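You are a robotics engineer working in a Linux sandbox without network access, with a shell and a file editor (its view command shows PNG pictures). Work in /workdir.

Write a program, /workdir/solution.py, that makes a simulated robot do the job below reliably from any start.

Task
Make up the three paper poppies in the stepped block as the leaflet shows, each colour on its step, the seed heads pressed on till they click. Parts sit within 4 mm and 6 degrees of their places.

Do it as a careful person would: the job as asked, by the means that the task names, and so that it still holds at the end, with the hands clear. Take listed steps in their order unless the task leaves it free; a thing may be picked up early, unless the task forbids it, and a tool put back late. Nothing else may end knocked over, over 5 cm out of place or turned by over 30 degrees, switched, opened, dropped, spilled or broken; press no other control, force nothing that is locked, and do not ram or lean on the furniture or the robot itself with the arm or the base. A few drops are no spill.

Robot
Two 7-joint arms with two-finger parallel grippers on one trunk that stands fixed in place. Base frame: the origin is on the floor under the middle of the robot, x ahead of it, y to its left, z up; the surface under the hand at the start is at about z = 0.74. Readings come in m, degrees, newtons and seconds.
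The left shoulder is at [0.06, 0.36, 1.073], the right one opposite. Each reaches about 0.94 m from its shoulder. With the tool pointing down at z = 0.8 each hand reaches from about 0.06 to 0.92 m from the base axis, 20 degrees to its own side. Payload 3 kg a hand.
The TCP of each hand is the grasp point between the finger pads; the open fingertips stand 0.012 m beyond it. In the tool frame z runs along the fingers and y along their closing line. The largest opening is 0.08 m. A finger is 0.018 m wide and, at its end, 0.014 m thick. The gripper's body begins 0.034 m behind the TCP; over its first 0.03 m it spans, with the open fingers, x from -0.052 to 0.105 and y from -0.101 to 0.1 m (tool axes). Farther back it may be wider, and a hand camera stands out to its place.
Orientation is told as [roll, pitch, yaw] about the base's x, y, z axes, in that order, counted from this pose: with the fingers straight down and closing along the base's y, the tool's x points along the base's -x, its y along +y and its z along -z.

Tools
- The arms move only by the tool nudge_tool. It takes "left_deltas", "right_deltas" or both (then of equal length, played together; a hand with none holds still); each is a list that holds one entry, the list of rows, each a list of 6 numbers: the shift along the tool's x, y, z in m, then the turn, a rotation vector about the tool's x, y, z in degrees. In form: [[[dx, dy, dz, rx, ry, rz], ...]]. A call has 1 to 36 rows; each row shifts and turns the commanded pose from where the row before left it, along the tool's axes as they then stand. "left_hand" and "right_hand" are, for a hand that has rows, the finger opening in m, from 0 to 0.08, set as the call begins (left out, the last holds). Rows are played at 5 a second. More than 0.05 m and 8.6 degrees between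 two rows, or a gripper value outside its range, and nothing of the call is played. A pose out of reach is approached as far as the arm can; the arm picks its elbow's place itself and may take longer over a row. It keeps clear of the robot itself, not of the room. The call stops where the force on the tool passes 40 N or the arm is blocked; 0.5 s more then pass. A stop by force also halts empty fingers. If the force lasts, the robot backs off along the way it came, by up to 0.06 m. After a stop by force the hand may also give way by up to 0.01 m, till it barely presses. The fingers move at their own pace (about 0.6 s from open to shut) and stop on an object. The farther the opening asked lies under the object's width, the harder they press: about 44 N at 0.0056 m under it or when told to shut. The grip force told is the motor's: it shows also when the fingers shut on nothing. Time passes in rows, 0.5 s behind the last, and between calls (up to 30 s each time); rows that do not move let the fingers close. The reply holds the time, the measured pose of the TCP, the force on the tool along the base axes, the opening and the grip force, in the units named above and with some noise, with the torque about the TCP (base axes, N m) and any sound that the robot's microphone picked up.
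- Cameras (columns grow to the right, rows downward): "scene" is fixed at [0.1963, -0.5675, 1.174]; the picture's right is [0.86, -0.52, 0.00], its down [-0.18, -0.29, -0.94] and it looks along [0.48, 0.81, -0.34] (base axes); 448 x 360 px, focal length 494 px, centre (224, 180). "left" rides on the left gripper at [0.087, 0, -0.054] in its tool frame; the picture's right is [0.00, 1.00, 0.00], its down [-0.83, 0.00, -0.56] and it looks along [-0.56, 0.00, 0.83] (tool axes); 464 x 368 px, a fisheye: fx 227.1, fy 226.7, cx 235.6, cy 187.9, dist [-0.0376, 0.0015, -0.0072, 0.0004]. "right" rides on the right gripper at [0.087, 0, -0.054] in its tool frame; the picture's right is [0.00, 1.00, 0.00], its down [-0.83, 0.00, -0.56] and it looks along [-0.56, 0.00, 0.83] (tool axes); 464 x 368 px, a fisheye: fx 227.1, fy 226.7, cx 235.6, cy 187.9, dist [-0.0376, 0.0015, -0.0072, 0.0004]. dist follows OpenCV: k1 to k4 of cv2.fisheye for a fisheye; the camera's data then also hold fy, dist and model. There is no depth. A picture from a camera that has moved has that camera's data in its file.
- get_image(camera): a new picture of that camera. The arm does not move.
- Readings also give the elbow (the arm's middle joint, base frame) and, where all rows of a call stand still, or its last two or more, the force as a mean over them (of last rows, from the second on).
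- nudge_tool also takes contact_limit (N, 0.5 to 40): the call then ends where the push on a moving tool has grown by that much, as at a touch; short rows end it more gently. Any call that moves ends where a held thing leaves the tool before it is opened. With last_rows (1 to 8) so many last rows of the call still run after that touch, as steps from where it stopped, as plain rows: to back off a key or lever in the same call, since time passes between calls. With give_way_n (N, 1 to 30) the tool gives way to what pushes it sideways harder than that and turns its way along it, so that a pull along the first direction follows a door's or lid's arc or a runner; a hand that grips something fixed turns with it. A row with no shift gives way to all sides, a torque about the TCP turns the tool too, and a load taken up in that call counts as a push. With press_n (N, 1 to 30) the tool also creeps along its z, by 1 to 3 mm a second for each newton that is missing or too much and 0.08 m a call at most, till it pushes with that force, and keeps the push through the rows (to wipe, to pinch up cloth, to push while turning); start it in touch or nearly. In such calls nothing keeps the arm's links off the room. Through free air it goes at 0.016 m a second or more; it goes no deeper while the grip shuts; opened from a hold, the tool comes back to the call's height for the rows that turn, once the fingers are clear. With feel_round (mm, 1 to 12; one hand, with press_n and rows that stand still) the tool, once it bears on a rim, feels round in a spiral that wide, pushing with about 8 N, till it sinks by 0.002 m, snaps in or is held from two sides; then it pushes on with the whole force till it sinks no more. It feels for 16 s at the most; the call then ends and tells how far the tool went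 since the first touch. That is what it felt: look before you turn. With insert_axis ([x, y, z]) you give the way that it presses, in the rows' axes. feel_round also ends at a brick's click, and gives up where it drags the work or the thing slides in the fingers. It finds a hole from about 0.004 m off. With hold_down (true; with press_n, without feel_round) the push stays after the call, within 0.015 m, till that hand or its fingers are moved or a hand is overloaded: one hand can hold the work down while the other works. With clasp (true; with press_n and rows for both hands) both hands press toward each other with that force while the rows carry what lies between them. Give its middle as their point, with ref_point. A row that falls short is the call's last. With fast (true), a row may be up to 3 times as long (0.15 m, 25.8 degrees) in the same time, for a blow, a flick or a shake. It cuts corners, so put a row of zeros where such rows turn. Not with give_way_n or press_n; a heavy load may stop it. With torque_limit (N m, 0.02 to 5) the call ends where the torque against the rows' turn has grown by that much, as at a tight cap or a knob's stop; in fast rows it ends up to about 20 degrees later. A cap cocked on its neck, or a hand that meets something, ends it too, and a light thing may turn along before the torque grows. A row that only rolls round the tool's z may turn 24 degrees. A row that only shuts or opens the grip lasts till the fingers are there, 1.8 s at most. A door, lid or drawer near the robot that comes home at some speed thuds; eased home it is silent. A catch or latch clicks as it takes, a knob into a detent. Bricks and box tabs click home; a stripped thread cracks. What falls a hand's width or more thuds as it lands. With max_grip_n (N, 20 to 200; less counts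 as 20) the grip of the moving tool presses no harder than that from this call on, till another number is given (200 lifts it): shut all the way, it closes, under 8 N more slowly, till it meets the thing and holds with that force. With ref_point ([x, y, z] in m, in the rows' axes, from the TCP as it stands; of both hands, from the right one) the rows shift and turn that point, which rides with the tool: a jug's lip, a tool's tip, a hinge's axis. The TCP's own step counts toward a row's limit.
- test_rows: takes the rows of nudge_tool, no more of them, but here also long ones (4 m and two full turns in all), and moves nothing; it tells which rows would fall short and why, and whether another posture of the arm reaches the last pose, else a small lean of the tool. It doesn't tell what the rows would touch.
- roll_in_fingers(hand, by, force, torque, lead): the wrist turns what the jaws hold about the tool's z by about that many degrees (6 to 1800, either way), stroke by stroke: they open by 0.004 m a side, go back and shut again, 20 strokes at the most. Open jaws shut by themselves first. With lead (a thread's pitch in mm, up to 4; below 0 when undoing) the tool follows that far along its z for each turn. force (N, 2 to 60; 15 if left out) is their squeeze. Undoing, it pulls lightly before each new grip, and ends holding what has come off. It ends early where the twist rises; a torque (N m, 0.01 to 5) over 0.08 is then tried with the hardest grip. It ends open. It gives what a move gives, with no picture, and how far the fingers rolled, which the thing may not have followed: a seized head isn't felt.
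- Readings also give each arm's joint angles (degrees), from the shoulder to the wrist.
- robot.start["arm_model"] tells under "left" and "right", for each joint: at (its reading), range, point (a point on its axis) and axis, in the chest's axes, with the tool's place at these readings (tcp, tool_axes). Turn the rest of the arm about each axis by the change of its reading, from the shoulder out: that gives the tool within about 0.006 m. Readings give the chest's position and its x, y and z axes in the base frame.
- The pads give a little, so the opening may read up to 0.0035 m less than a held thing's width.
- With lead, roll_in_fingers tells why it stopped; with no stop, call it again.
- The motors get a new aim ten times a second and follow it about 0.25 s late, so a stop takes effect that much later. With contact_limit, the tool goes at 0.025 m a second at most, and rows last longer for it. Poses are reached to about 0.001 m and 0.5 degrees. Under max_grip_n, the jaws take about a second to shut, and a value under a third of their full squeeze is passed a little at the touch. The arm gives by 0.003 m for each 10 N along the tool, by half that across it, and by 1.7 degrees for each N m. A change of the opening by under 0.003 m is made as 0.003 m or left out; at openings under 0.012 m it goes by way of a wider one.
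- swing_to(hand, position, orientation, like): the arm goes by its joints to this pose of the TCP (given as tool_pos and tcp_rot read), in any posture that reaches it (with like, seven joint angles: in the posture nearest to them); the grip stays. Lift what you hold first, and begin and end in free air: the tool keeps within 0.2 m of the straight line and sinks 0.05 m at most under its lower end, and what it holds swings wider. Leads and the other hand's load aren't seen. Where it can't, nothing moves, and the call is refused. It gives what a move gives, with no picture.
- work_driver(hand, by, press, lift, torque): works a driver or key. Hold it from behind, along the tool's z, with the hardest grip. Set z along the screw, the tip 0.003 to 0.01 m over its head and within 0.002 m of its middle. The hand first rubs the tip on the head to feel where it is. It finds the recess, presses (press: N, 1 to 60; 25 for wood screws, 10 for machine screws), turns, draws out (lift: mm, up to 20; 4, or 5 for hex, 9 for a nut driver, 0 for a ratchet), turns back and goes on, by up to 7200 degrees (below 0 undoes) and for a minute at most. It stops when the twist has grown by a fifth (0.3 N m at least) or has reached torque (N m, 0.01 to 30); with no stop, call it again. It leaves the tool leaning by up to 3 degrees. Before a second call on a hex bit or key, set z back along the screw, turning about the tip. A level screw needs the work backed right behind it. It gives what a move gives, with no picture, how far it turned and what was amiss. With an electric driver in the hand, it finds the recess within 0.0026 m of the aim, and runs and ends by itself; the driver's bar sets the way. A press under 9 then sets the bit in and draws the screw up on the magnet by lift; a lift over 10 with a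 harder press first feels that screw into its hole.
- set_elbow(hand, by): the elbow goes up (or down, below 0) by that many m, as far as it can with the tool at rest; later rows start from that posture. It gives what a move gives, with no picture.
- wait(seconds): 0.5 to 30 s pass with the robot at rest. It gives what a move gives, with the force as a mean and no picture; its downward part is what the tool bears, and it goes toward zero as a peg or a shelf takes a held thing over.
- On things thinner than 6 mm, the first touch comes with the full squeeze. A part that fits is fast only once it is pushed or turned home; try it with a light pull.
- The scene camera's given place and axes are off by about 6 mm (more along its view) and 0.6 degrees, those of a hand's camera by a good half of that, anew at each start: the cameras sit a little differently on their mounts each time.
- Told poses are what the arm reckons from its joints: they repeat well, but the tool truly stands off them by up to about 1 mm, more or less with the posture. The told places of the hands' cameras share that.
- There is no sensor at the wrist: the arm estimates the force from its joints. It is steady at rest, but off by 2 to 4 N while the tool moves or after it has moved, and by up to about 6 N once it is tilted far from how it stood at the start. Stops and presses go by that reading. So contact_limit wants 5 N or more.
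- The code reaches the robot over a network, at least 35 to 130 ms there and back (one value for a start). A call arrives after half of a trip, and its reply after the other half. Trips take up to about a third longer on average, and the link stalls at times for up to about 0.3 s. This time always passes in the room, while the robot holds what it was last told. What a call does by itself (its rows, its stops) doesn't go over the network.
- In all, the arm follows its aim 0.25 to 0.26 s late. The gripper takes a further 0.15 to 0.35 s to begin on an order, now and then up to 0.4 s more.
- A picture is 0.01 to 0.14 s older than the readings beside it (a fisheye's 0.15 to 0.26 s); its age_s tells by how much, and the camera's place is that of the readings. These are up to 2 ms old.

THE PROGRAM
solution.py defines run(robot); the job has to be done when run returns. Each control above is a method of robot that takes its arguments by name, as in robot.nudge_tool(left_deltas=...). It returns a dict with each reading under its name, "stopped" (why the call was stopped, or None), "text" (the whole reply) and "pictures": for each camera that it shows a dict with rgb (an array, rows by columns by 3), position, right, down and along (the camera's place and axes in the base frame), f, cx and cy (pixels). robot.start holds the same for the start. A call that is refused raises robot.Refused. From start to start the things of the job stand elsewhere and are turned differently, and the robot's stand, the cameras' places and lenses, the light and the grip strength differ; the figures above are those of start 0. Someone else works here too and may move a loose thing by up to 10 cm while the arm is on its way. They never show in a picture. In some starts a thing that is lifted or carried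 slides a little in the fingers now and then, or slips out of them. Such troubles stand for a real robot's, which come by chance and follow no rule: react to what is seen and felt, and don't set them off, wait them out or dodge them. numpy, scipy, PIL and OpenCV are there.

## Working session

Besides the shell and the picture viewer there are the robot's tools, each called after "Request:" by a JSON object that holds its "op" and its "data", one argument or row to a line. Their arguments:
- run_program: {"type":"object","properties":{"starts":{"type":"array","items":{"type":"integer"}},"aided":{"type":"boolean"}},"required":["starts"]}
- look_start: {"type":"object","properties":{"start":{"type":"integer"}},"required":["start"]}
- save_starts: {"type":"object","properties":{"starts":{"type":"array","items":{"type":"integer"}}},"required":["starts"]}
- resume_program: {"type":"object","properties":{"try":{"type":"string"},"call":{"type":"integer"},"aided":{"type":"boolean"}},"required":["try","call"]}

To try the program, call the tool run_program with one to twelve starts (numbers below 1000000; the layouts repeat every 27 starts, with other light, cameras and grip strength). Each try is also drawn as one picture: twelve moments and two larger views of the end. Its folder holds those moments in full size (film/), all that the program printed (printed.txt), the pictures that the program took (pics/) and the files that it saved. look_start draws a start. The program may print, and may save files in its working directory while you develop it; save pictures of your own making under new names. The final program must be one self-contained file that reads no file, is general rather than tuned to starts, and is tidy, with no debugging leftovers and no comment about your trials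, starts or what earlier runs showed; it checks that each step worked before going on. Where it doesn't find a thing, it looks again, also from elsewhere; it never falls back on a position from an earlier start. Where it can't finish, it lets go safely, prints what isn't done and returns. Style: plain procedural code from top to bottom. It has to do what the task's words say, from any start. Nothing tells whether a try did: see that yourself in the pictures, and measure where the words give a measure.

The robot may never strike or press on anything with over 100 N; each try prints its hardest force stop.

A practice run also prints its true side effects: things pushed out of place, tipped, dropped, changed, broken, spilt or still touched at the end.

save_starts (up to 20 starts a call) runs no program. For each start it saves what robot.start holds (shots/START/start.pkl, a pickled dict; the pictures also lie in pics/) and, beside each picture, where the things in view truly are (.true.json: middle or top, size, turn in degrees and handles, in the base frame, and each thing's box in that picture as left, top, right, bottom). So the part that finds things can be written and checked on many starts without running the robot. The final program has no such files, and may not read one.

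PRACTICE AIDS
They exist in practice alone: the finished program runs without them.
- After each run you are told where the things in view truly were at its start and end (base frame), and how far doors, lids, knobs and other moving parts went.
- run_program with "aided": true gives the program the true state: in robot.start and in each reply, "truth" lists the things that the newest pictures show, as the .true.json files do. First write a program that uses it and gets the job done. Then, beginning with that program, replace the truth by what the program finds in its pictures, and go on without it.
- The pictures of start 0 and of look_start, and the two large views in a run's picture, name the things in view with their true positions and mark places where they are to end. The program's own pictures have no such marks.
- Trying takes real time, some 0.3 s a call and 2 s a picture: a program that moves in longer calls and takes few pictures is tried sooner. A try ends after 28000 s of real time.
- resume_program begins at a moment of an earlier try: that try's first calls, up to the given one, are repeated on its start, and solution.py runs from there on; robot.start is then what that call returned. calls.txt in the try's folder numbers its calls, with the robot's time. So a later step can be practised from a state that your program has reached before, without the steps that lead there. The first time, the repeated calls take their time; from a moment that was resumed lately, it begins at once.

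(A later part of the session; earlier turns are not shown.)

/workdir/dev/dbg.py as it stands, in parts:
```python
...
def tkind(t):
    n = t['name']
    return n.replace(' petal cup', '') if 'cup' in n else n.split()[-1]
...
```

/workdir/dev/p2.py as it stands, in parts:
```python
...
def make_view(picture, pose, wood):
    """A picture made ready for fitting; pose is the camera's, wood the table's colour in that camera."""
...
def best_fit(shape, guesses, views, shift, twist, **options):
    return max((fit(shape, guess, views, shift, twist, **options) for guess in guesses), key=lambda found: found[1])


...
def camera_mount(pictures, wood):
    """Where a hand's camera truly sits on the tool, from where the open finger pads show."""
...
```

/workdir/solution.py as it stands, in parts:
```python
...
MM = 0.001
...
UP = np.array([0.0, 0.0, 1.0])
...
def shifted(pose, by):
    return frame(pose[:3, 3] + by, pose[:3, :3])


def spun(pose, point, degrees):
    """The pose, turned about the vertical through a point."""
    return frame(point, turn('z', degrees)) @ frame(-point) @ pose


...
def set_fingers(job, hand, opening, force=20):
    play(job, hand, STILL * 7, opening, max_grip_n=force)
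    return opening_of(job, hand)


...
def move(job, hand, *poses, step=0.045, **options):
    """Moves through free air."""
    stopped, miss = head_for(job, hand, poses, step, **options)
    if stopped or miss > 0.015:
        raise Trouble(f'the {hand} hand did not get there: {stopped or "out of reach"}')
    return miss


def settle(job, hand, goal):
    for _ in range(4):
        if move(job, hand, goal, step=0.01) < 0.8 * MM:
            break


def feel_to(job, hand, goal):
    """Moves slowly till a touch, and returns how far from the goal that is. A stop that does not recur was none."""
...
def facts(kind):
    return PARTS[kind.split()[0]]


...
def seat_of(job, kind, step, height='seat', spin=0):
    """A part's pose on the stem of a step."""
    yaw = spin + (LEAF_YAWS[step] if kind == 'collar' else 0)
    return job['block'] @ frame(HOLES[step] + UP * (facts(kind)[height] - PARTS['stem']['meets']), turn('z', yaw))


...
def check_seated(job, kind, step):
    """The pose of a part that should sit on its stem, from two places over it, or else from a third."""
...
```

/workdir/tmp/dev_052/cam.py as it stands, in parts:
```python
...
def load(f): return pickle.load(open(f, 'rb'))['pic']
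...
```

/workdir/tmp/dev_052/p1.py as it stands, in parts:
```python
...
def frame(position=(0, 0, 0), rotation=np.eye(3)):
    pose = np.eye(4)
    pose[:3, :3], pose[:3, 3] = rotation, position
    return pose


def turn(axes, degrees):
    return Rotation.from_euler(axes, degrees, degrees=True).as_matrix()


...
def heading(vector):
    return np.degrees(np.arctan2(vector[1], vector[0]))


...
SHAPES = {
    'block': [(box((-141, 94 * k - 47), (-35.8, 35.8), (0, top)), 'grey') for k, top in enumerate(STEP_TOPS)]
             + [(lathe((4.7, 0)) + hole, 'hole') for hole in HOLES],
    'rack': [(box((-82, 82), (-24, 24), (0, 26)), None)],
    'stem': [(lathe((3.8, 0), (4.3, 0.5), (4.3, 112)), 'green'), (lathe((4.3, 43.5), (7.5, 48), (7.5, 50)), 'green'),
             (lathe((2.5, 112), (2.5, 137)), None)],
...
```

```bash
cd /workdir && ls runs/060_start1015 | head -20 && ls runs/060_start1015/pics | wc -l && cmp solution.py tmp/final_v2.py && echo same; grep -rl "truly, at the end" runs/060_start1015 | head; ls runs/060_start1015/film; cat tmp/crop.py; head -5 runs/060_start1015/calls.txt; tail -5 runs/060_start1015/calls.txt
```

```text
calls.txt
film
film.png
pics
printed.txt
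solution.py
320
same
00_0s.png
01_39s.png
02_87s.png
03_134s.png
04_194s.png
05_287s.png
06_414s.png
07_568s.png
08_776s.png
09_908s.png
10_1061s.png
11_1185s.png
"""crop.py dir x y z radius_px scale pic1 pic2 ... : crops of unaided pics round a world point"""
import sys,json,numpy as np,cv2
exec(''.join(open(f'/workdir/dev/p{k}.py').read() for k in range(1,3)))
d=sys.argv[1]; P=np.array(list(map(float,sys.argv[2:5]))); R=int(sys.argv[5]); S=float(sys.argv[6]); T=[]
for n in sys.argv[7:]:
    j=json.load(open(f'/workdir/runs/{d}/pics/{n}.json')); im=cv2.imread(f'/workdir/runs/{d}/pics/{n}.png')
    v={**j,'pose':frame(j['position'],np.array([j['right'],j['down'],j['along']]).T)}
    c=project(v,P[None])[0].round().astype(int)
    im=cv2.copyMakeBorder(im,300,300,300,300,0)[c[1]+300-R:c[1]+300+R,c[0]+300-R:c[0]+300+R]
    im=cv2.resize(im,None,fx=S,fy=S,interpolation=cv2.INTER_CUBIC); cv2.putText(im,n,(4,14),0,.5,(0,255,255),1); T.append(im)
while len(T)%3: T.append(0*T[0])
cv2.imwrite('m1.png',np.vstack([np.hstack(T[i:i+3]) for i in range(0,len(T),3)]))
1 3.1 s nudge_tool
2 4.2 s set_elbow
3 5.8 s nudge_tool
4 5.8 s get_image
5 8.2 s nudge_tool
765 1176.5 s nudge_tool
766 1178.1 s nudge_tool
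767 1179.7 s nudge_tool
768 1183.2 s nudge_tool
769 1184.7 s set_elbow
```

```bash
cd /workdir/tmp && cat > yaw060.py <<'E'
# block yaw; collars, large, small in the order orange, yellow, pink (from the end-of-run listing)
R={1012:(-89,(125,-143,-70),(127,-161,-160),(128,-144,38)),
1013:(96,(-48,-138,-63),(-49,-47,169),(38,-52,41)),
1014:(-89,(-53,38,-69),(55,-18,-163),(127,34,-52)),
1015:(-91,(-56,-145,-72),(47,-20,-20),(-56,125,125)),
1016:(-87,(128,-140,-67),(58,-158,56),(-51,-141,38)),
1017:(-90,(-54,37,110),(127,54,-17),(-54,123,-143)),
1018:(-89,(-52,39,110),(-89,-91,126),(35,-143,36)),
1019:(-97,(-61,30,103),(-170,-97,119),(122,-61,120)),
1020:(-90,(-55,36,109),(-91,-92,-20),(33,35,-143)),
1021:(-90,(125,-142,-70),(-161,-162,-88),(128,126,125)),
1022:(-89,(-56,38,-69),(-162,127,128),(-54,-143,36)),
1023:(-80,(-46,46,121),(137,-79,-7),(137,-46,-46))}
w=lambda v,p:(v+p/2)%p-p/2
for s,(b,c,l,m) in R.items():
    o=[[int(w(y-b-t,180)) for y,t in zip(c,(35,-53,20))],[int(w(y-b,72)) for y in l],[int(w(y-b-36,90)) for y in m]]
    print(s,o,'<<<' if max(abs(v) for r in o for v in r)>5 else '')
E
python3 yaw060.py
```

```text
1012 [[-1, -1, -1], [0, 0, 1], [1, -1, 1]] 
1013 [[1, -1, 1], [-1, 1, 1], [-4, -4, -1]] 
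1014 [[1, 0, 0], [0, -1, -2], [0, -3, 1]] 
1015 [[0, -1, -1], [-6, -1, -1], [-1, 0, 0]] <<<
1016 [[0, 0, 0], [1, 1, -1], [0, 0, -1]] 
1017 [[1, 0, 0], [1, 0, 1], [0, -3, 1]] 
1018 [[2, 1, -1], [0, -2, -1], [-2, 0, -1]] 
1019 [[1, 0, 0], [-1, 0, 0], [3, 0, 1]] 
1020 [[0, -1, -1], [-1, -2, -2], [-3, -1, 1]] 
1021 [[0, 1, 0], [1, 0, 2], [2, 0, -1]] 
1022 [[-2, 0, 0], [-1, 0, 1], [-1, 0, -1]] 
1023 [[-1, -1, 1], [1, 1, 1], [1, -2, -2]] 
```

```bash
cd /workdir/tmp && ls ../runs/060_start1015/pics | head -6 && cat ../runs/060_start1015/pics/$(ls ../runs/060_start1015/pics | grep json | sed -n 100p) && cat > y1015.py <<'E'
import sys,json,glob,numpy as np,cv2
exec(''.join(open(f'/workdir/dev/p{k}.py').read() for k in range(1,5)))
d='/workdir/runs/060_start1015/pics'
fs=sorted(glob.glob(d+'/*_left.json'))
def pic(f):
    j=json.load(open(f)); j['rgb']=cv2.imread(f[:-4]+'png')[...,::-1].copy(); return j
def cam(j): return frame(j['position'],np.array([j['right'],j['down'],j['along']]).T)
P=[pic(f) for f in fs]
wood=np.median(P[1]['rgb'][20:200,90:380],(0,1))
mount,m=camera_mount(P[1:8],wood); print(m)
given=frame((0.087,0,-0.054),np.array([[0,1,0],[-.83,0,-.56],[-.56,0,.83]]).T)
seat=frame((.688,.302,.896-.0145),turn('z',-91+144))
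for f,j in zip(fs,P):
    c=cam(j)
    if np.linalg.norm(c[:3,3]-seat[:3,3])>.3: continue
    v=make_view(j,c,wood)
    p,m=best_fit(SHAPES['large orange'][:-1],[seat@frame(rotation=turn('z',a)) for a in(0,-6,6)],[v],np.array([4,4,4]),np.array([2,2,15]),reach=12)
    if m>.3: print(f.split('/')[-1],round(m,2),'yaw err %.1f'%(heading(p[:3,0])-53),np.round((p-seat)[:3,3]*1000,1),np.round(c[:3,3],3))
E
python3 y1015.py
```

```text
000_left.json
000_left.png
000_right.json
000_right.png
000_scene.json
000_scene.png
{"position": [0.6388, 0.1918, 0.9892], "right": [0.9712, 0.2381, -0.0128], "down": [0.2052, -0.8071, 0.5536], "along": [0.1215, -0.5403, -0.8327], "f": 227.1, "cx": 235.6, "cy": 187.9, "fy": 226.7, "dist": [-0.0376, 0.0015, -0.0072, 0.0004], "model": "fisheye", "age_s": 0.225}0.763265306122449
527_left.json 0.63 yaw err 0.3 [ 0.9 -5.4  1.3] [0.645 0.379 0.968]
530_left.json 0.85 yaw err -0.3 [ 1.  -5.6  0.6] [0.645 0.379 1.013]
532_left.json 0.96 yaw err -1.4 [ 1.  -6.5  0.2] [0.623 0.366 1.013]
583_left.json 0.96 yaw err -1.5 [ 0.1 -5.9  0. ] [0.624 0.273 1.002]
585_left.json 0.78 yaw err -2.2 [ 0.2 -5.7  0.1] [0.669 0.295 1.002]
592_left.json 0.79 yaw err -2.1 [ 0.8 -6.4  0.5] [0.643 0.285 1.005]
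594_left.json 0.9 yaw err -2.4 [ 1.3 -6.5  0.2] [0.621 0.272 1.005]
609_left.json 0.77 yaw err -0.6 [ 3.9 -2.6 -0.6] [0.597 0.301 1.014]
611_left.json 0.74 yaw err -0.0 [ 3.8 -2.7  0.4] [0.61  0.349 1.014]
621_left.json 0.96 yaw err -6.3 [ 4.6 -2.8 -0.4] [0.604 0.323 1.019]
623_left.json 0.98 yaw err -6.9 [ 4.5 -2.8 -0.2] [0.596 0.299 1.019]
631_left.json 0.97 yaw err -6.4 [ 4.6 -1.8 -0.1] [0.601 0.302 1.018]
633_left.json 0.93 yaw err -6.7 [ 4.3 -2.   0.2] [0.6   0.278 1.018]
725_left.json 0.94 yaw err -7.7 [ 0.9 -5.8  0.9] [0.621 0.27  1.001]
727_left.json 0.85 yaw err -7.9 [ 1.  -6.   0.4] [0.665 0.295 1.003]
740_left.json 0.95 yaw err -6.8 [ 1.5 -6.1  0. ] [0.642 0.283 1.019]
743_left.json 0.97 yaw err -7.3 [ 1.5 -6.5 -0.1] [0.62  0.27  1.019]
790_left.json 0.85 yaw err -7.4 [ 2.5 -5.2 -0.1] [0.608 0.346 1.014]
792_left.json 0.85 yaw err -6.8 [ 2.7 -5.5 -0.5] [0.644 0.38  1.015]
807_left.json 0.94 yaw err -6.6 [ 2.9 -5.7 -0.1] [0.626 0.363 1.03 ]
809_left.json 0.97 yaw err -6.4 [ 2.1 -5.5 -0. ] [0.609 0.346 1.03 ]
```

View /workdir/runs/060_start1015/film.png

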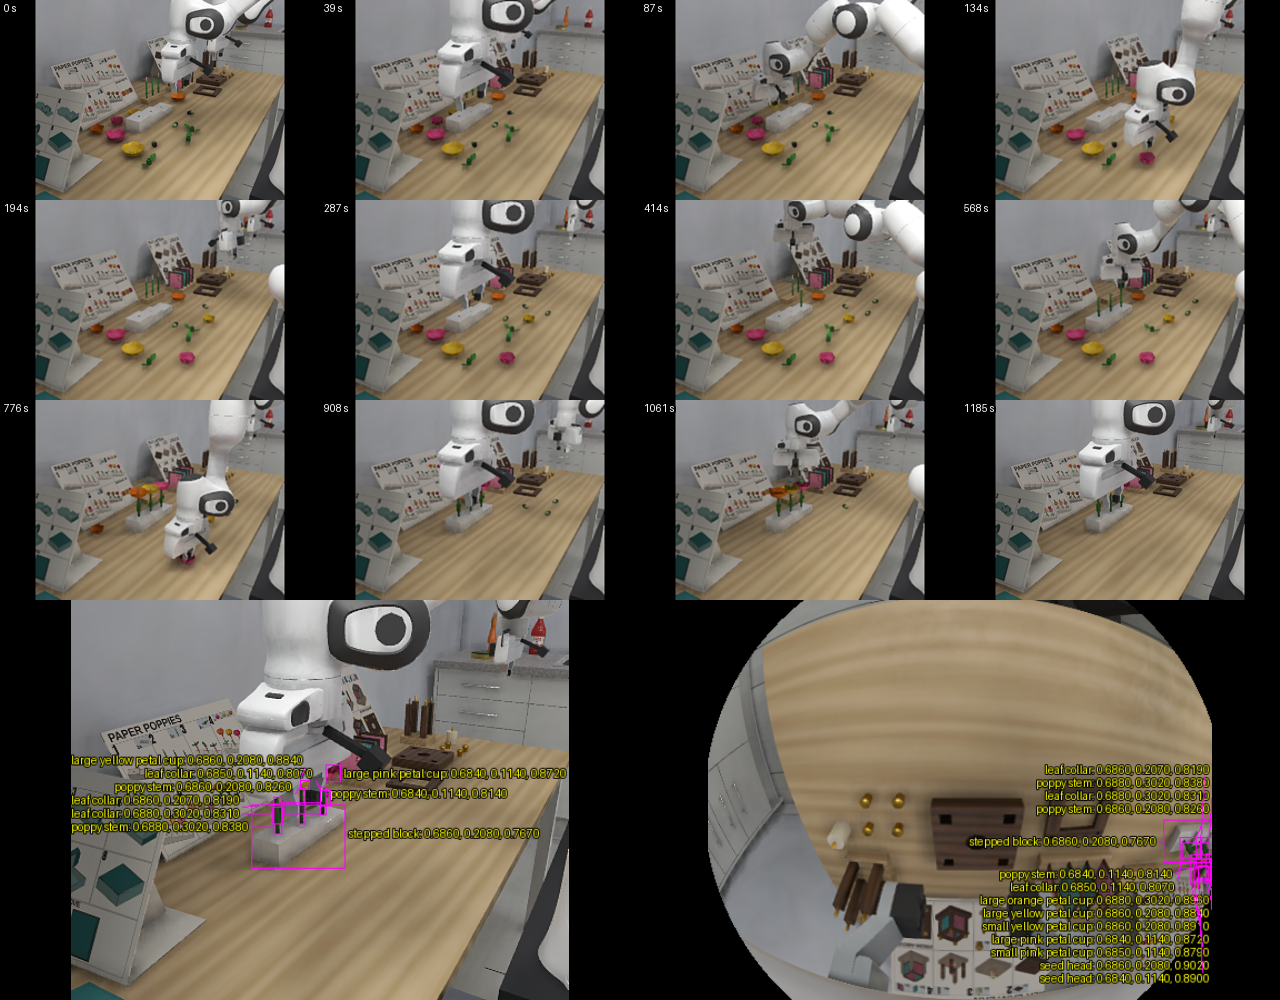

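```bash
cd /workdir && cat dev/e23.py; cat > dev/e29.py <<'E'


# experiment: drag the large cup round with the small one
_straight = set_straight
def yaws_at(job, step):
    c = seat_of(job, 'stem', step)[:3, 3]
    return {tkind(t).split()[0]: t['yaw'] for t in DBG['truth'] if np.linalg.norm(t['centre'][:2] - c[:2]) < 0.008 and tkind(t) != 'block'}
def set_straight(job, part, step, release, axis):
    kind, hand, how = part['kind'], job['builder'], facts(part['kind'])
    if kind.startswith('small'):
        for n, (deep, by) in enumerate([(1.3, 8), (1.3, -8), (2.3, 8), (2.3, -8), (3.5, -8), (3.5, 8)]):
            before = yaws_at(job, step)
            move(job, hand, shifted(release, UP * 0.045))
            feel_to(job, hand, shifted(release, -UP * 0.0013))
            set_fingers(job, hand, how['shut'], how['force'])
            f0 = job['reply'][hand + '_contact_force'][2]
            low = shifted(release, -UP * deep * MM)
            if deep > 1.3:
                move(job, hand, low, step=0.01)
            move(job, hand, spun(low, axis, by / 2), spun(low, axis, by), step=0.01)
            f1 = job['reply'][hand + '_contact_force'][2]
            end = spun(release, axis, by)
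            move(job, hand, shifted(end, UP * 0.003), shifted(release, UP * 0.003), step=0.01)
            settle(job, hand, release)
            set_fingers(job, hand, how['loose'])
            move(job, hand, shifted(release, UP * 0.045), step=0.01)
            part['pose'] = check_seated(job, kind, step)
            after = yaws_at(job, step)
            print('DRAG', step, deep, by, 'F %.1f %.1f' % (f0, f1), {k: round((after[k] - before[k] + 180) % 360 - 180) for k in after if k in before})
    _straight(job, part, step, release, axis)
_build = build
def build(job, kind, step):
    return kind != 'head' and _build(job, kind, step)
E
cat dev/p[1-5].py dev/e29.py dev/dbg.py > solution.py && python3 -m py_compile solution.py && rm -rf __pycache__
```

```text
_off = off_turn
_rng = np.random.default_rng()
def off_turn(job, kind, step, pose):
    miss = _off(job, kind, step, pose)
    if job['held'] and kind not in ('stem', 'head'):
        miss += _rng.choice([-1, 1]) * (_rng.uniform(6, 10) if kind == 'collar' else _rng.uniform(7, 24))
    return miss
```

Request:
{"op": "run_program", "data": {
  "starts": [173,175,177],
  "aided": true
}}

```text
start 173: the program ran to its end; ended at 962 s after 644 calls; force stops 0; side effects: none; picture: runs/061_start173/film.png
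truly, at the start (base frame, m): stepped block middle [0.687, 0.257, 0.767], turned -76.0 degrees; poppy stem middle [0.808, 0.017, 0.814], turned -89.0 degrees; leaf collar middle [0.419, 0.289, 0.751], turned -85.0 degrees; large orange petal cup middle [0.468, -0.008, 0.754], turned -124.0 degrees; small orange petal cup middle [0.718, 0.505, 0.753], turned 115.0 degrees; poppy stem middle [0.808, -0.035, 0.814], turned -89.0 degrees; leaf collar middle [0.539, 0.24, 0.751], turned -107.0 degrees; large yellow petal cup middle [0.547, 0.626, 0.754], turned -2.0 degrees; small yellow petal cup middle [0.708, -0.083, 0.753], turned -129.0 degrees; poppy stem middle [0.809, -0.087, 0.814], turned -89.0 degrees; leaf collar middle [0.412, 0.164, 0.751], turned -16.0 degrees; large pink petal cup middle [0.541, 0.363, 0.754], turned -177.0 degrees; small pink petal cup middle [0.812, 0.451, 0.753], turned -103.0 degrees; seed head middle [0.601, -0.083, 0.749], turned 74.0 degrees; seed head middle [0.565, 0.071, 0.749], turned 126.0 degrees; seed head middle [0.707, 0.037, 0.749], turned 87.0 degrees
truly, at the end (base frame, m): stepped block middle [0.687, 0.257, 0.767], turned -76.0 degrees; poppy stem middle [0.71, 0.165, 0.814], turned -76.0 degrees; leaf collar middle [0.71, 0.165, 0.807], turned -55.0 degrees; large orange petal cup middle [0.664, 0.348, 0.896], turned -77.0 degrees; small orange petal cup middle [0.665, 0.348, 0.903], turned 51.0 degrees; poppy stem middle [0.687, 0.257, 0.826], turned -73.0 degrees; leaf collar middle [0.687, 0.257, 0.819], turned -129.0 degrees; large yellow petal cup middle [0.687, 0.256, 0.884], turned -77.0 degrees; small yellow petal cup middle [0.687, 0.257, 0.891], turned -130.0 degrees; poppy stem middle [0.665,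 0.348, 0.838], turned -69.0 degrees; leaf collar middle [0.665, 0.348, 0.831], turned -42.0 degrees; large pink petal cup middle [0.71, 0.165, 0.872], turned -149.0 degrees; small pink petal cup middle [0.71, 0.165, 0.879], turned -130.0 degrees; seed head middle [0.601, -0.083, 0.749], turned 74.0 degrees; seed head middle [0.565, 0.071, 0.749], turned 126.0 degrees; seed head middle [0.707, 0.037, 0.749], turned 87.0 degrees
large pink: the fingers missed the large pink
DRAG 2 1.3 8 F 1.9 0.8 {'stem': 0, 'collar': 0, 'large': 0, 'small': 0}
DRAG 2 1.3 -8 F 1.7 1.4 {'stem': 0, 'collar': 0, 'large': 0, 'small': 0}
DRAG 2 2.3 8 F 0.3 1.2 {'stem': 2, 'collar': 2, 'large': 8, 'small': 0}
DRAG 2 2.3 -8 F 1.0 2.7 {'stem': -3, 'collar': -3, 'large': -8, 'small': 0}
DRAG 2 3.5 -8 F 0.5 5.8 {'stem': -4, 'collar': -4, 'large': -7, 'small': 0}
DRAG 2 3.5 8 F 1.1 4.5 {'stem': 4, 'collar': 4, 'large': 8, 'small': 0}
DRAG 1 1.3 8 F 0.9 0.7 {'stem': 0, 'collar': 0, 'large': -1, 'small': 0}
DRAG 1 1.3 -8 F 0.9 0.3 {'stem': 0, 'collar': 0, 'large': 0, 'small': -1}
DRAG 1 2.3 8 F 1.1 2.3 {'stem': 4, 'collar': 4, 'large': 8, 'small': 8}
DRAG 1 2.3 -8 F 0.6 4.3 {'stem': -2, 'collar': -3, 'large': -8, 'small': -1}
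DRAG 1 3.5 -8 F 0.6 5.6 {'stem': -5, 'collar': -4, 'large': -9, 'small': 0}
DRAG 1 3.5 8 F 2.2 7.0 {'stem': 5, 'collar': 4, 'large': 8, 'small': 0}
DRAG 0 1.3 8 F 1.1 1.3 {'large': 0, 'small': -1, 'stem': 0, 'collar': 0}
DRAG 0 1.3 -8 F 1.4 -1.0 {'large': 0, 'small': -10, 'stem': 0, 'collar': 0}
DRAG 0 2.3 8 F 1.6 2.9 {'large': 8, 'small': 0, 'stem': 2, 'collar': 3}
DRAG 0 2.3 -8 F 0.8 4.1 {'large': -8, 'small': 0, 'stem': -2, 'collar': -3}
DRAG 0 3.5 -8 F -0.5 4.5 {'large': -8, 'small': 0, 'stem': -4, 'collar': -4}
DRAG 0 3.5 8 F 1.3 5.4 {'large': 8, 'small': 0, 'stem': 3, 'collar': 4}
Not done: the head of the pink flower is not on, nor what comes after it
cpu 35 pics 145 calls 467

start 175: the program ran to its end; ended at 1021 s after 669 calls; force stops 0; side effects: none; picture: runs/061_start175/film.png
truly, at the start (base frame, m): stepped block middle [0.66, 0.288, 0.767], turned -89.0 degrees; poppy stem middle [0.808, 0.021, 0.814], turned -92.0 degrees; leaf collar middle [0.476, 0.357, 0.751], turned -32.0 degrees; large orange petal cup middle [0.666, -0.046, 0.754], turned 71.0 degrees; small orange petal cup middle [0.787, 0.374, 0.753], turned 140.0 degrees; poppy stem middle [0.806, -0.031, 0.814], turned -92.0 degrees; leaf collar middle [0.544, 0.245, 0.751], turned -11.0 degrees; large yellow petal cup middle [0.501, 0.488, 0.754], turned -112.0 degrees; small yellow petal cup middle [0.746, 0.141, 0.753], turned -85.0 degrees; poppy stem middle [0.804, -0.083, 0.814], turned -92.0 degrees; leaf collar middle [0.534, 0.163, 0.751], turned 167.0 degrees; large pink petal cup middle [0.776, 0.494, 0.754], turned -14.0 degrees; small pink petal cup middle [0.781, 0.264, 0.753], turned 88.0 degrees; seed head middle [0.512, -0.029,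 0.749], turned 114.0 degrees; seed head middle [0.707, 0.072, 0.749], turned 146.0 degrees; seed head middle [0.509, 0.105, 0.749], turned 16.0 degrees
truly, at the end (base frame, m): stepped block middle [0.66, 0.288, 0.767], turned -89.0 degrees; poppy stem middle [0.662, 0.194, 0.814], turned -91.0 degrees; leaf collar middle [0.662, 0.194, 0.807], turned -69.0 degrees; large orange petal cup middle [0.658, 0.382, 0.896], turned 134.0 degrees; small orange petal cup middle [0.658, 0.382, 0.903], turned 127.0 degrees; poppy stem middle [0.66, 0.288, 0.826], turned -74.0 degrees; leaf collar middle [0.66, 0.289, 0.819], turned -139.0 degrees; large yellow petal cup middle [0.66, 0.288, 0.884], turned -160.0 degrees; small yellow petal cup middle [0.66, 0.288, 0.891], turned -53.0 degrees; poppy stem middle [0.658, 0.382, 0.838], turned -60.0 degrees; leaf collar middle [0.658, 0.382, 0.831], turned 127.0 degrees; large pink petal cup middle [0.661, 0.194, 0.872], turned -162.0 degrees; small pink petal cup middle [0.662, 0.194, 0.879], turned 37.0 degrees; seed head middle [0.512, -0.029, 0.749], turned 114.0 degrees; seed head middle [0.707, 0.072, 0.749], turned 146.0 degrees; seed head middle [0.392, 0.148, 0.749], turned 150.0 degrees
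DRAG 2 1.3 8 F -0.2 -1.9 {'stem': 0, 'collar': 0, 'large': 0, 'small': -1}
DRAG 2 1.3 -8 F -1.5 -1.0 {'stem': 0, 'collar': 0, 'large': 0, 'small': 1}
DRAG 2 2.3 8 F -2.4 -2.2 {'stem': 0, 'collar': 0, 'large': 0, 'small': 0}
DRAG 2 2.3 -8 F -0.7 -1.9 {'stem': 0, 'collar': -1, 'large': -4, 'small': 0}
DRAG 2 3.5 -8 F -2.6 3.3 {'stem': -5, 'collar': -4, 'large': -7, 'small': 0}
DRAG 2 3.5 8 F -1.5 2.4 {'stem': 5, 'collar': 5, 'large': 8, 'small': 1}
DRAG 1 1.3 8 F -2.4 -1.2 {'stem': 0, 'collar': 0, 'large': 0, 'small': 0}
DRAG 1 1.3 -8 F -1.4 -1.3 {'stem': 0, 'collar': 0, 'large': 0, 'small': 0}
DRAG 1 2.3 8 F -2.0 1.9 {'stem': 2, 'collar': 2, 'large': 8, 'small': 0}
DRAG 1 2.3 -8 F -0.8 0.1 {'stem': -2, 'collar': -1, 'large': -8, 'small': 0}
DRAG 1 3.5 -8 F 0.1 1.6 {'stem': -3, 'collar': -4, 'large': -8, 'small': 0}
DRAG 1 3.5 8 F -1.0 3.7 {'stem': 5, 'collar': 5, 'large': 8, 'small': 0}
DRAG 0 1.3 8 F -1.3 -0.5 {'large': 0, 'small': 0, 'stem': 0, 'collar': 0}
DRAG 0 1.3 -8 F -0.3 -0.1 {'large': 0, 'small': 0, 'stem': 0, 'collar': 0}
DRAG 0 2.3 8 F -3.5 -1.6 {'large': 6, 'small': 0, 'stem': 1, 'collar': 0}
DRAG 0 2.3 -8 F -0.8 -0.4 {'large': 0, 'small': 0, 'stem': 0, 'collar': 0}
DRAG 0 3.5 -8 F -2.0 1.9 {'large': -7, 'small': 0, 'stem': -5, 'collar': -4}
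DRAG 0 3.5 8 F 0.7 2.8 {'large': 8, 'small': 0, 'stem': 5, 'collar': 5}
Not done: the head of the pink flower is not on, nor what comes after it
cpu 36 pics 140 calls 501

start 177: the program ran to its end; ended at 1077 s after 655 calls; force stops 1, the hardest at 40 N; side effects: none; picture: runs/061_start177/film.png
truly, at the start (base frame, m): stepped block middle [0.405, 0.386, 0.767], turned -89.0 degrees; poppy stem middle [0.814, 0.233, 0.814], turned -91.0 degrees; leaf collar middle [0.548, 0.38, 0.751], turned -73.0 degrees; large orange petal cup middle [0.546, 0.257, 0.754], turned 27.0 degrees; small orange petal cup middle [0.665, 0.527, 0.753], turned 117.0 degrees; poppy stem middle [0.813, 0.181, 0.814], turned -91.0 degrees; leaf collar middle [0.687, 0.216, 0.751], turned 17.0 degrees; large yellow petal cup middle [0.555, 0.585, 0.754], turned -8.0 degrees; small yellow petal cup middle [0.782, 0.002, 0.753], turned 11.0 degrees; poppy stem middle [0.811, 0.129, 0.814], turned -91.0 degrees; leaf collar middle [0.682, 0.008, 0.751], turned -84.0 degrees; large pink petal cup middle [0.79, 0.569, 0.754], turned 2.0 degrees; small pink petal cup middle [0.751, 0.469, 0.753], turned -7.0 degrees; seed head middle [0.754, 0.105, 0.749], turned -71.0 degrees; seed head middle [0.739, 0.338, 0.749], turned -68.0 degrees; seed head middle [0.654, 0.394, 0.749], turned -153.0 degrees
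truly, at the end (base frame, m): stepped block middle [0.405, 0.386, 0.767], turned -89.0 degrees; poppy stem middle [0.404, 0.48, 0.838], turned -106.0 degrees; leaf collar middle [0.406, 0.292, 0.807], turned -72.0 degrees; large orange petal cup middle [0.404, 0.48, 0.896], turned 56.0 degrees; small orange petal cup middle [0.665, 0.527, 0.753], turned 117.0 degrees; poppy stem middle [0.405, 0.386, 0.826], turned 0.0 degrees; leaf collar middle [0.404, 0.48, 0.831], turned -53.0 degrees; large yellow petal cup middle [0.405, 0.386, 0.884], turned -18.0 degrees; small yellow petal cup middle [0.878, -0.024, 0.753], turned 7.0 degrees; poppy stem middle [0.406, 0.292, 0.814], turned -34.0 degrees; leaf collar middle [0.405, 0.386, 0.819], turned 38.0 degrees; large pink petal cup middle [0.406, 0.292, 0.872], turned -166.0 degrees; small pink petal cup middle [0.406, 0.292, 0.879], turned -53.0 degrees; seed head middle [0.582, 0.12, 0.749], turned -116.0 degrees; seed head middle [0.414, 0.004, 0.749], turned 158.0 degrees; seed head middle [0.537, 0.027, 0.749], turned 27.0 degrees
stem: the small yellow is not where it was
DRAG 2 1.3 8 F 2.0 0.7 {'collar': 0, 'stem': 0, 'large': 0, 'small': 0}
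DRAG 2 1.3 -8 F 1.6 1.8 {'collar': 0, 'stem': 0, 'large': 0, 'small': 0}
DRAG 2 2.3 8 F 2.4 0.6 {'collar': 1, 'stem': 0, 'large': 4, 'small': 1}
DRAG 2 2.3 -8 F 1.4 2.8 {'collar': -3, 'stem': -3, 'large': -7, 'small': 0}
DRAG 2 3.5 -8 F 1.1 6.1 {'collar': -5, 'stem': -5, 'large': -8, 'small': 0}
DRAG 2 3.5 8 F 0.9 5.4 {'collar': 4, 'stem': 5, 'large': 8, 'small': 1}
small yellow: no hand can get at the small yellow
small yellow: no hand can get at the small yellow
small yellow: no hand can get at the small yellow
small yellow: no hand can get at the small yellow
small yellow: no hand can get at the small yellow
small yellow: no hand can get at the small yellow
Not done: the small yellow of the yellow flower is not on, nor what comes after it
cpu 66 pics 173 calls 425
```

```bash
cd /workdir; grep -n "TAKE\|TROUBLE\|SURVEY\|DOWN\|stopped" runs/061_start177/log.txt | cut -c1-250 | head -70; grep -n -B12 -A3 "TROUBLE" runs/061_start173/log.txt | cut -c1-220
```

```text
1:SURVEY
26:SURVEYED 15 of 15 [array([1.9, 1.2, 1.2]), array([-0.7,  1.5,  1.2])]
27:TAKE collar at [548.7 380.  739.8] build=False (array([0., 0., 1.]),) [(3.7, 'l', -60, 12), (3.0, 'l', -60, 0), (3.0, 'l', -75, 0)]
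39:    t=78 l n=7 set_fingers [548.4 381.6 759.4] [0.2, 12.1, -57.7] F [-0.8, -0.4, 1.3] op 0.0162 stopped in row 2 (left hand): the force on the tool passed its limit at 40 N (the readings are from after the  ['stops so far: 1, the hardest at 40 N']
41:DOWN collar
50:TAKE small yellow at [781.3   2.5 739.5] build=False (array([0., 0., 1.]),) [(3.4, 'l', -75, 12), (3.1, 'l', -60, 12), (2.3, 'l', -75, 22)]
54:TROUBLE the small yellow is not where it was match 0.0
57:SURVEY
81:SURVEYED 15 of 15 [array([1.9, 1.2, 1.2]), array([-0.7,  1.5,  1.2])]
82:TAKE head at [749.2 120.5 748.9] build=False (array([0., 0., 1.]),) [(2.6, 'l', 19, 12), (2.4, 'l', 19, 17), (2.2, 'r', 19, 17)]
96:DOWN head
105:TAKE head at [668.3 402.3 749.1] build=False (array([0., 0., 1.]),) [(4.0, 'l', -64, 0), (3.9, 'l', 26, 0), (3.7, 'l', -64, 12)]
119:DOWN head
128:TAKE head at [750.6 329.6 749. ] build=False (array([0., 0., 1.]),) [(3.8, 'l', -59, 0), (3.6, 'l', -44, 0), (3.6, 'l', -59, 12)]
141:DOWN head
150:TAKE stem at [811.1 128.7 746.1] build=True () [(3.8, 'l', -120, 0), (3.6, 'l', -105, 0), (3.3, 'l', 60, 0)]
177:    t=296 l n=6 feel_to [405.5 293.5 857. ] [0.1, 0.3, -59.7] F [0.0, 0.0, 1.1] op 0.0079 stopped in row 6 (left hand): the force on the tool changed by as much as was asked; the commanded pose now li ['stops so far: 1, the hardest at 40 N']
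188:TAKE stem at [812.9 180.9 745.9] build=True () [(3.2, 'l', -135, 12), (3.1, 'l', 45, 12), (3.0, 'l', -120, 12)]
212:    t=330 l n=6 feel_to [404.7 386.6 868.6] [0.3, 12.2, -44.7] F [-1.1, 0.0, 1.8] op 0.0079 stopped in row 6 (left hand): the force on the tool changed by as much as was asked; the commanded pose now li ['stops so far: 1, the hardest at 40 N']
223:TAKE stem at [814.3 232.9 745.9] build=True () [(3.9, 'l', -15, 0), (3.9, 'l', 0, 0), (3.8, 'l', 15, 0)]
247:    t=363 l n=6 feel_to [403.6 480.8 881.4] [0.6, 1.2, -29.6] F [-0.4, -0.4, 1.0] op 0.0079 stopped in row 6 (left hand): the force on the tool changed by as much as was asked; the commanded pose now li ['stops so far: 1, the hardest at 40 N']
258:TAKE collar at [463.5 146.  740.3] build=True () [(4.0, 'l', -109, 0), (3.1, 'l', 71, 0), (3.0, 'l', -124, 0)]
295:TAKE collar at [681.3   8.4 740.2] build=True () [(3.9, 'l', -84, 0), (3.8, 'l', -69, 0), (1.9, 'l', -99, 0)]
340:TAKE collar at [688.9 219.8 740. ] build=True () [(3.9, 'l', 1, 0), (3.9, 'l', 16, 0), (3.8, 'l', 31, 0)]
385:TAKE large pink at [791.7 570.6 739.8] build=True () [(2.6, 'l', -255, 0), (2.5, 'l', -240, 0), (2.4, 'l', -45, 0)]
420:TAKE large yellow at [555.3 582.5 739.8] build=True () [(4.0, 'l', -30, 0), (4.0, 'l', -15, 0), (4.0, 'l', -45, 0)]
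459:TAKE large orange at [546.5 257.4 740. ] build=True () [(4.0, 'l', -60, 0), (4.0, 'l', -45, 0), (3.9, 'l', 30, 0)]
495:TAKE small pink at [751.3 470.1 739.8] build=True () [(4.0, 'l', -30, 0), (4.0, 'l', -15, 0), (3.9, 'l', -45, 0)]
627:TAKE small yellow at [878.8 -23.5 739.4] build=True () []
628:TAKE small yellow at [878.8 -23.5 739.4] build=False (array([0.7, 0. , 1. ]),) []
629:TAKE small yellow at [878.8 -23.5 739.4] build=True () []
630:TAKE small yellow at [878.8 -23.5 739.4] build=False (array([0.7, 0. , 1. ]),) []
631:TAKE small yellow at [878.8 -23.5 739.4] build=True () []
632:TAKE small yellow at [878.8 -23.5 739.4] build=False (array([0.7, 0. , 1. ]),) []
633:TROUBLE no hand can get at the small yellow match 0.9158163265306123
636:SURVEY
660:SURVEYED 5 of 5 [array([1.9, 1.2, 1.2]), array([-0.7,  1.5,  1.2])]
661:TAKE small yellow at [879.3 -23.5 738.8] build=True () []
662:TAKE small yellow at [879.3 -23.5 738.8] build=False (array([0.7, 0. , 1. ]),) []
663:TAKE small yellow at [879.3 -23.5 738.8] build=True () []
664:TAKE small yellow at [879.3 -23.5 738.8] build=False (array([0.7, 0. , 1. ]),) []
665:TAKE small yellow at [879.3 -23.5 738.8] build=True () []
666:TAKE small yellow at [879.3 -23.5 738.8] build=False (array([0.7, 0. , 1. ]),) []
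667:TROUBLE no hand can get at the small yellow match 0.06451612903225806
670:SURVEY
695:SURVEYED 5 of 5 [array([1.9, 1.2, 1.2]), array([-0.7,  1.5,  1.2])]
696:TAKE small yellow at [879.1 -23.  739.5] build=True () []
697:TAKE small yellow at [879.1 -23.  739.5] build=False (array([0.7, 0. , 1. ]),) []
698:TAKE small yellow at [879.1 -23.  739.5] build=True () []
699:TAKE small yellow at [879.1 -23.  739.5] build=False (array([0.7, 0. , 1. ]),) []
700:TAKE small yellow at [879.1 -23.  739.5] build=True () []
701:TAKE small yellow at [879.1 -23.  739.5] build=False (array([0.7, 0. , 1. ]),) []
702:TROUBLE no hand can get at the small yellow match 0.022222222222222223
705:SURVEY
730:SURVEYED 5 of 5 [array([1.9, 1.2, 1.2]), array([-0.7,  1.5,  1.2])]
731:TAKE small yellow at [879.6 -23.1 738.8] build=True () []
732:TAKE small yellow at [879.6 -23.1 738.8] build=False (array([ 0.7, -0. ,  1. ]),) []
733:TAKE small yellow at [879.6 -23.1 738.8] build=True () []
734:TAKE small yellow at [879.6 -23.1 738.8] build=False (array([ 0.7, -0. ,  1. ]),) []
735:TAKE small yellow at [879.6 -23.1 738.8] build=True () []
736:TAKE small yellow at [879.6 -23.1 738.8] build=False (array([ 0.7, -0. ,  1. ]),) []
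737:TROUBLE no hand can get at the small yellow match 0.17073170731707318
740:SURVEY
765:SURVEYED 5 of 5 [array([1.9, 1.2, 1.2]), array([-0.7,  1.5,  1.2])]
766:TAKE small yellow at [879.2 -23.8 738.5] build=True () []
767:TAKE small yellow at [879.2 -23.8 738.5] build=False (array([0.7, 0. , 1. ]),) []
768:TAKE small yellow at [879.2 -23.8 738.5] build=True () []
769:TAKE small yellow at [879.2 -23.8 738.5] build=False (array([0.7, 0. , 1. ]),) []
770:TAKE small yellow at [879.2 -23.8 738.5] build=True () []
771:TAKE small yellow at [879.2 -23.8 738.5] build=False (array([0.7, 0. , 1. ]),) []
263-    t=295 l n=9 move [ 539.3  363.  1029.1] [0.3, -0.2, -30.0] F [1.5, -1.9, 0.1] op 0.0253  
264-    t=298 l n=9 move [539.5 362.6 809.3] [-0.3, 0.1, -30.1] F [-0.9, -0.4, 1.5] op 0.0253  
265-  pic 54 left
266-  close large pink v1 m0.94 moved [ 0.5  1.3 -0.2] est-true [-1.1  0.7 -0.2] tilt 0.0/0 yaw 114/-177.0
267-    t=299 l n=2 move [540.1 363.2 804.6] [0.2, 0.1, -30.1] F [-1.8, -0.7, 1.2] op 0.0253  
268-    t=302 l n=10 feel_to [539.6 363.  769.9] [0.2, 0.1, -30.1] F [0.6, -1.3, 1.6] op 0.0253  
269-  feel short [-0.3 -0.7 -0.4]
270-  pic 55 left
271-  close large pink v2 m0.46 moved [ 0.  -0.  -0.1] est-true [49.9 47.7 -3.3] tilt 0.0/18 yaw 115/-173.0
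272-    t=303 l n=2 move [539.6 363.  770. ] [0.2, 0.1, -30.1] F [0.7, -1.3, 1.7] op 0.0253  
273-    t=305 l n=7 set_fingers [539.6 364.1 770.1] [-0.3, 0.1, -30.1] F [0.0, 0.0, 1.5] op 0.0393  
274-    t=307 l n=7 set_fingers [539.6 364.1 770.1] [-0.3, 0.1, -30.1] F [0.0, 0.1, 1.5] op 0.0265  
275:TROUBLE the fingers missed the large pink match 0.455012853470437
276-    t=309 l n=5 move [539.6 364.8 809.7] [-0.3, 0.1, -30.1] F [0.6, 0.3, 0.7] op 0.0265  
277-    t=313 l n=16 recover [ 539.4  364.5 1030.8] [-0.3, 0.1, -30.1] F [-0.7, 1.2, -1.1] op 0.0265  
278-    t=314 r n=2 recover [ 420.  -499.7 1051.8] [-0.1, -0.2, 0.1] F [-0.4, 1.3, 0.0] op 0.08  
```

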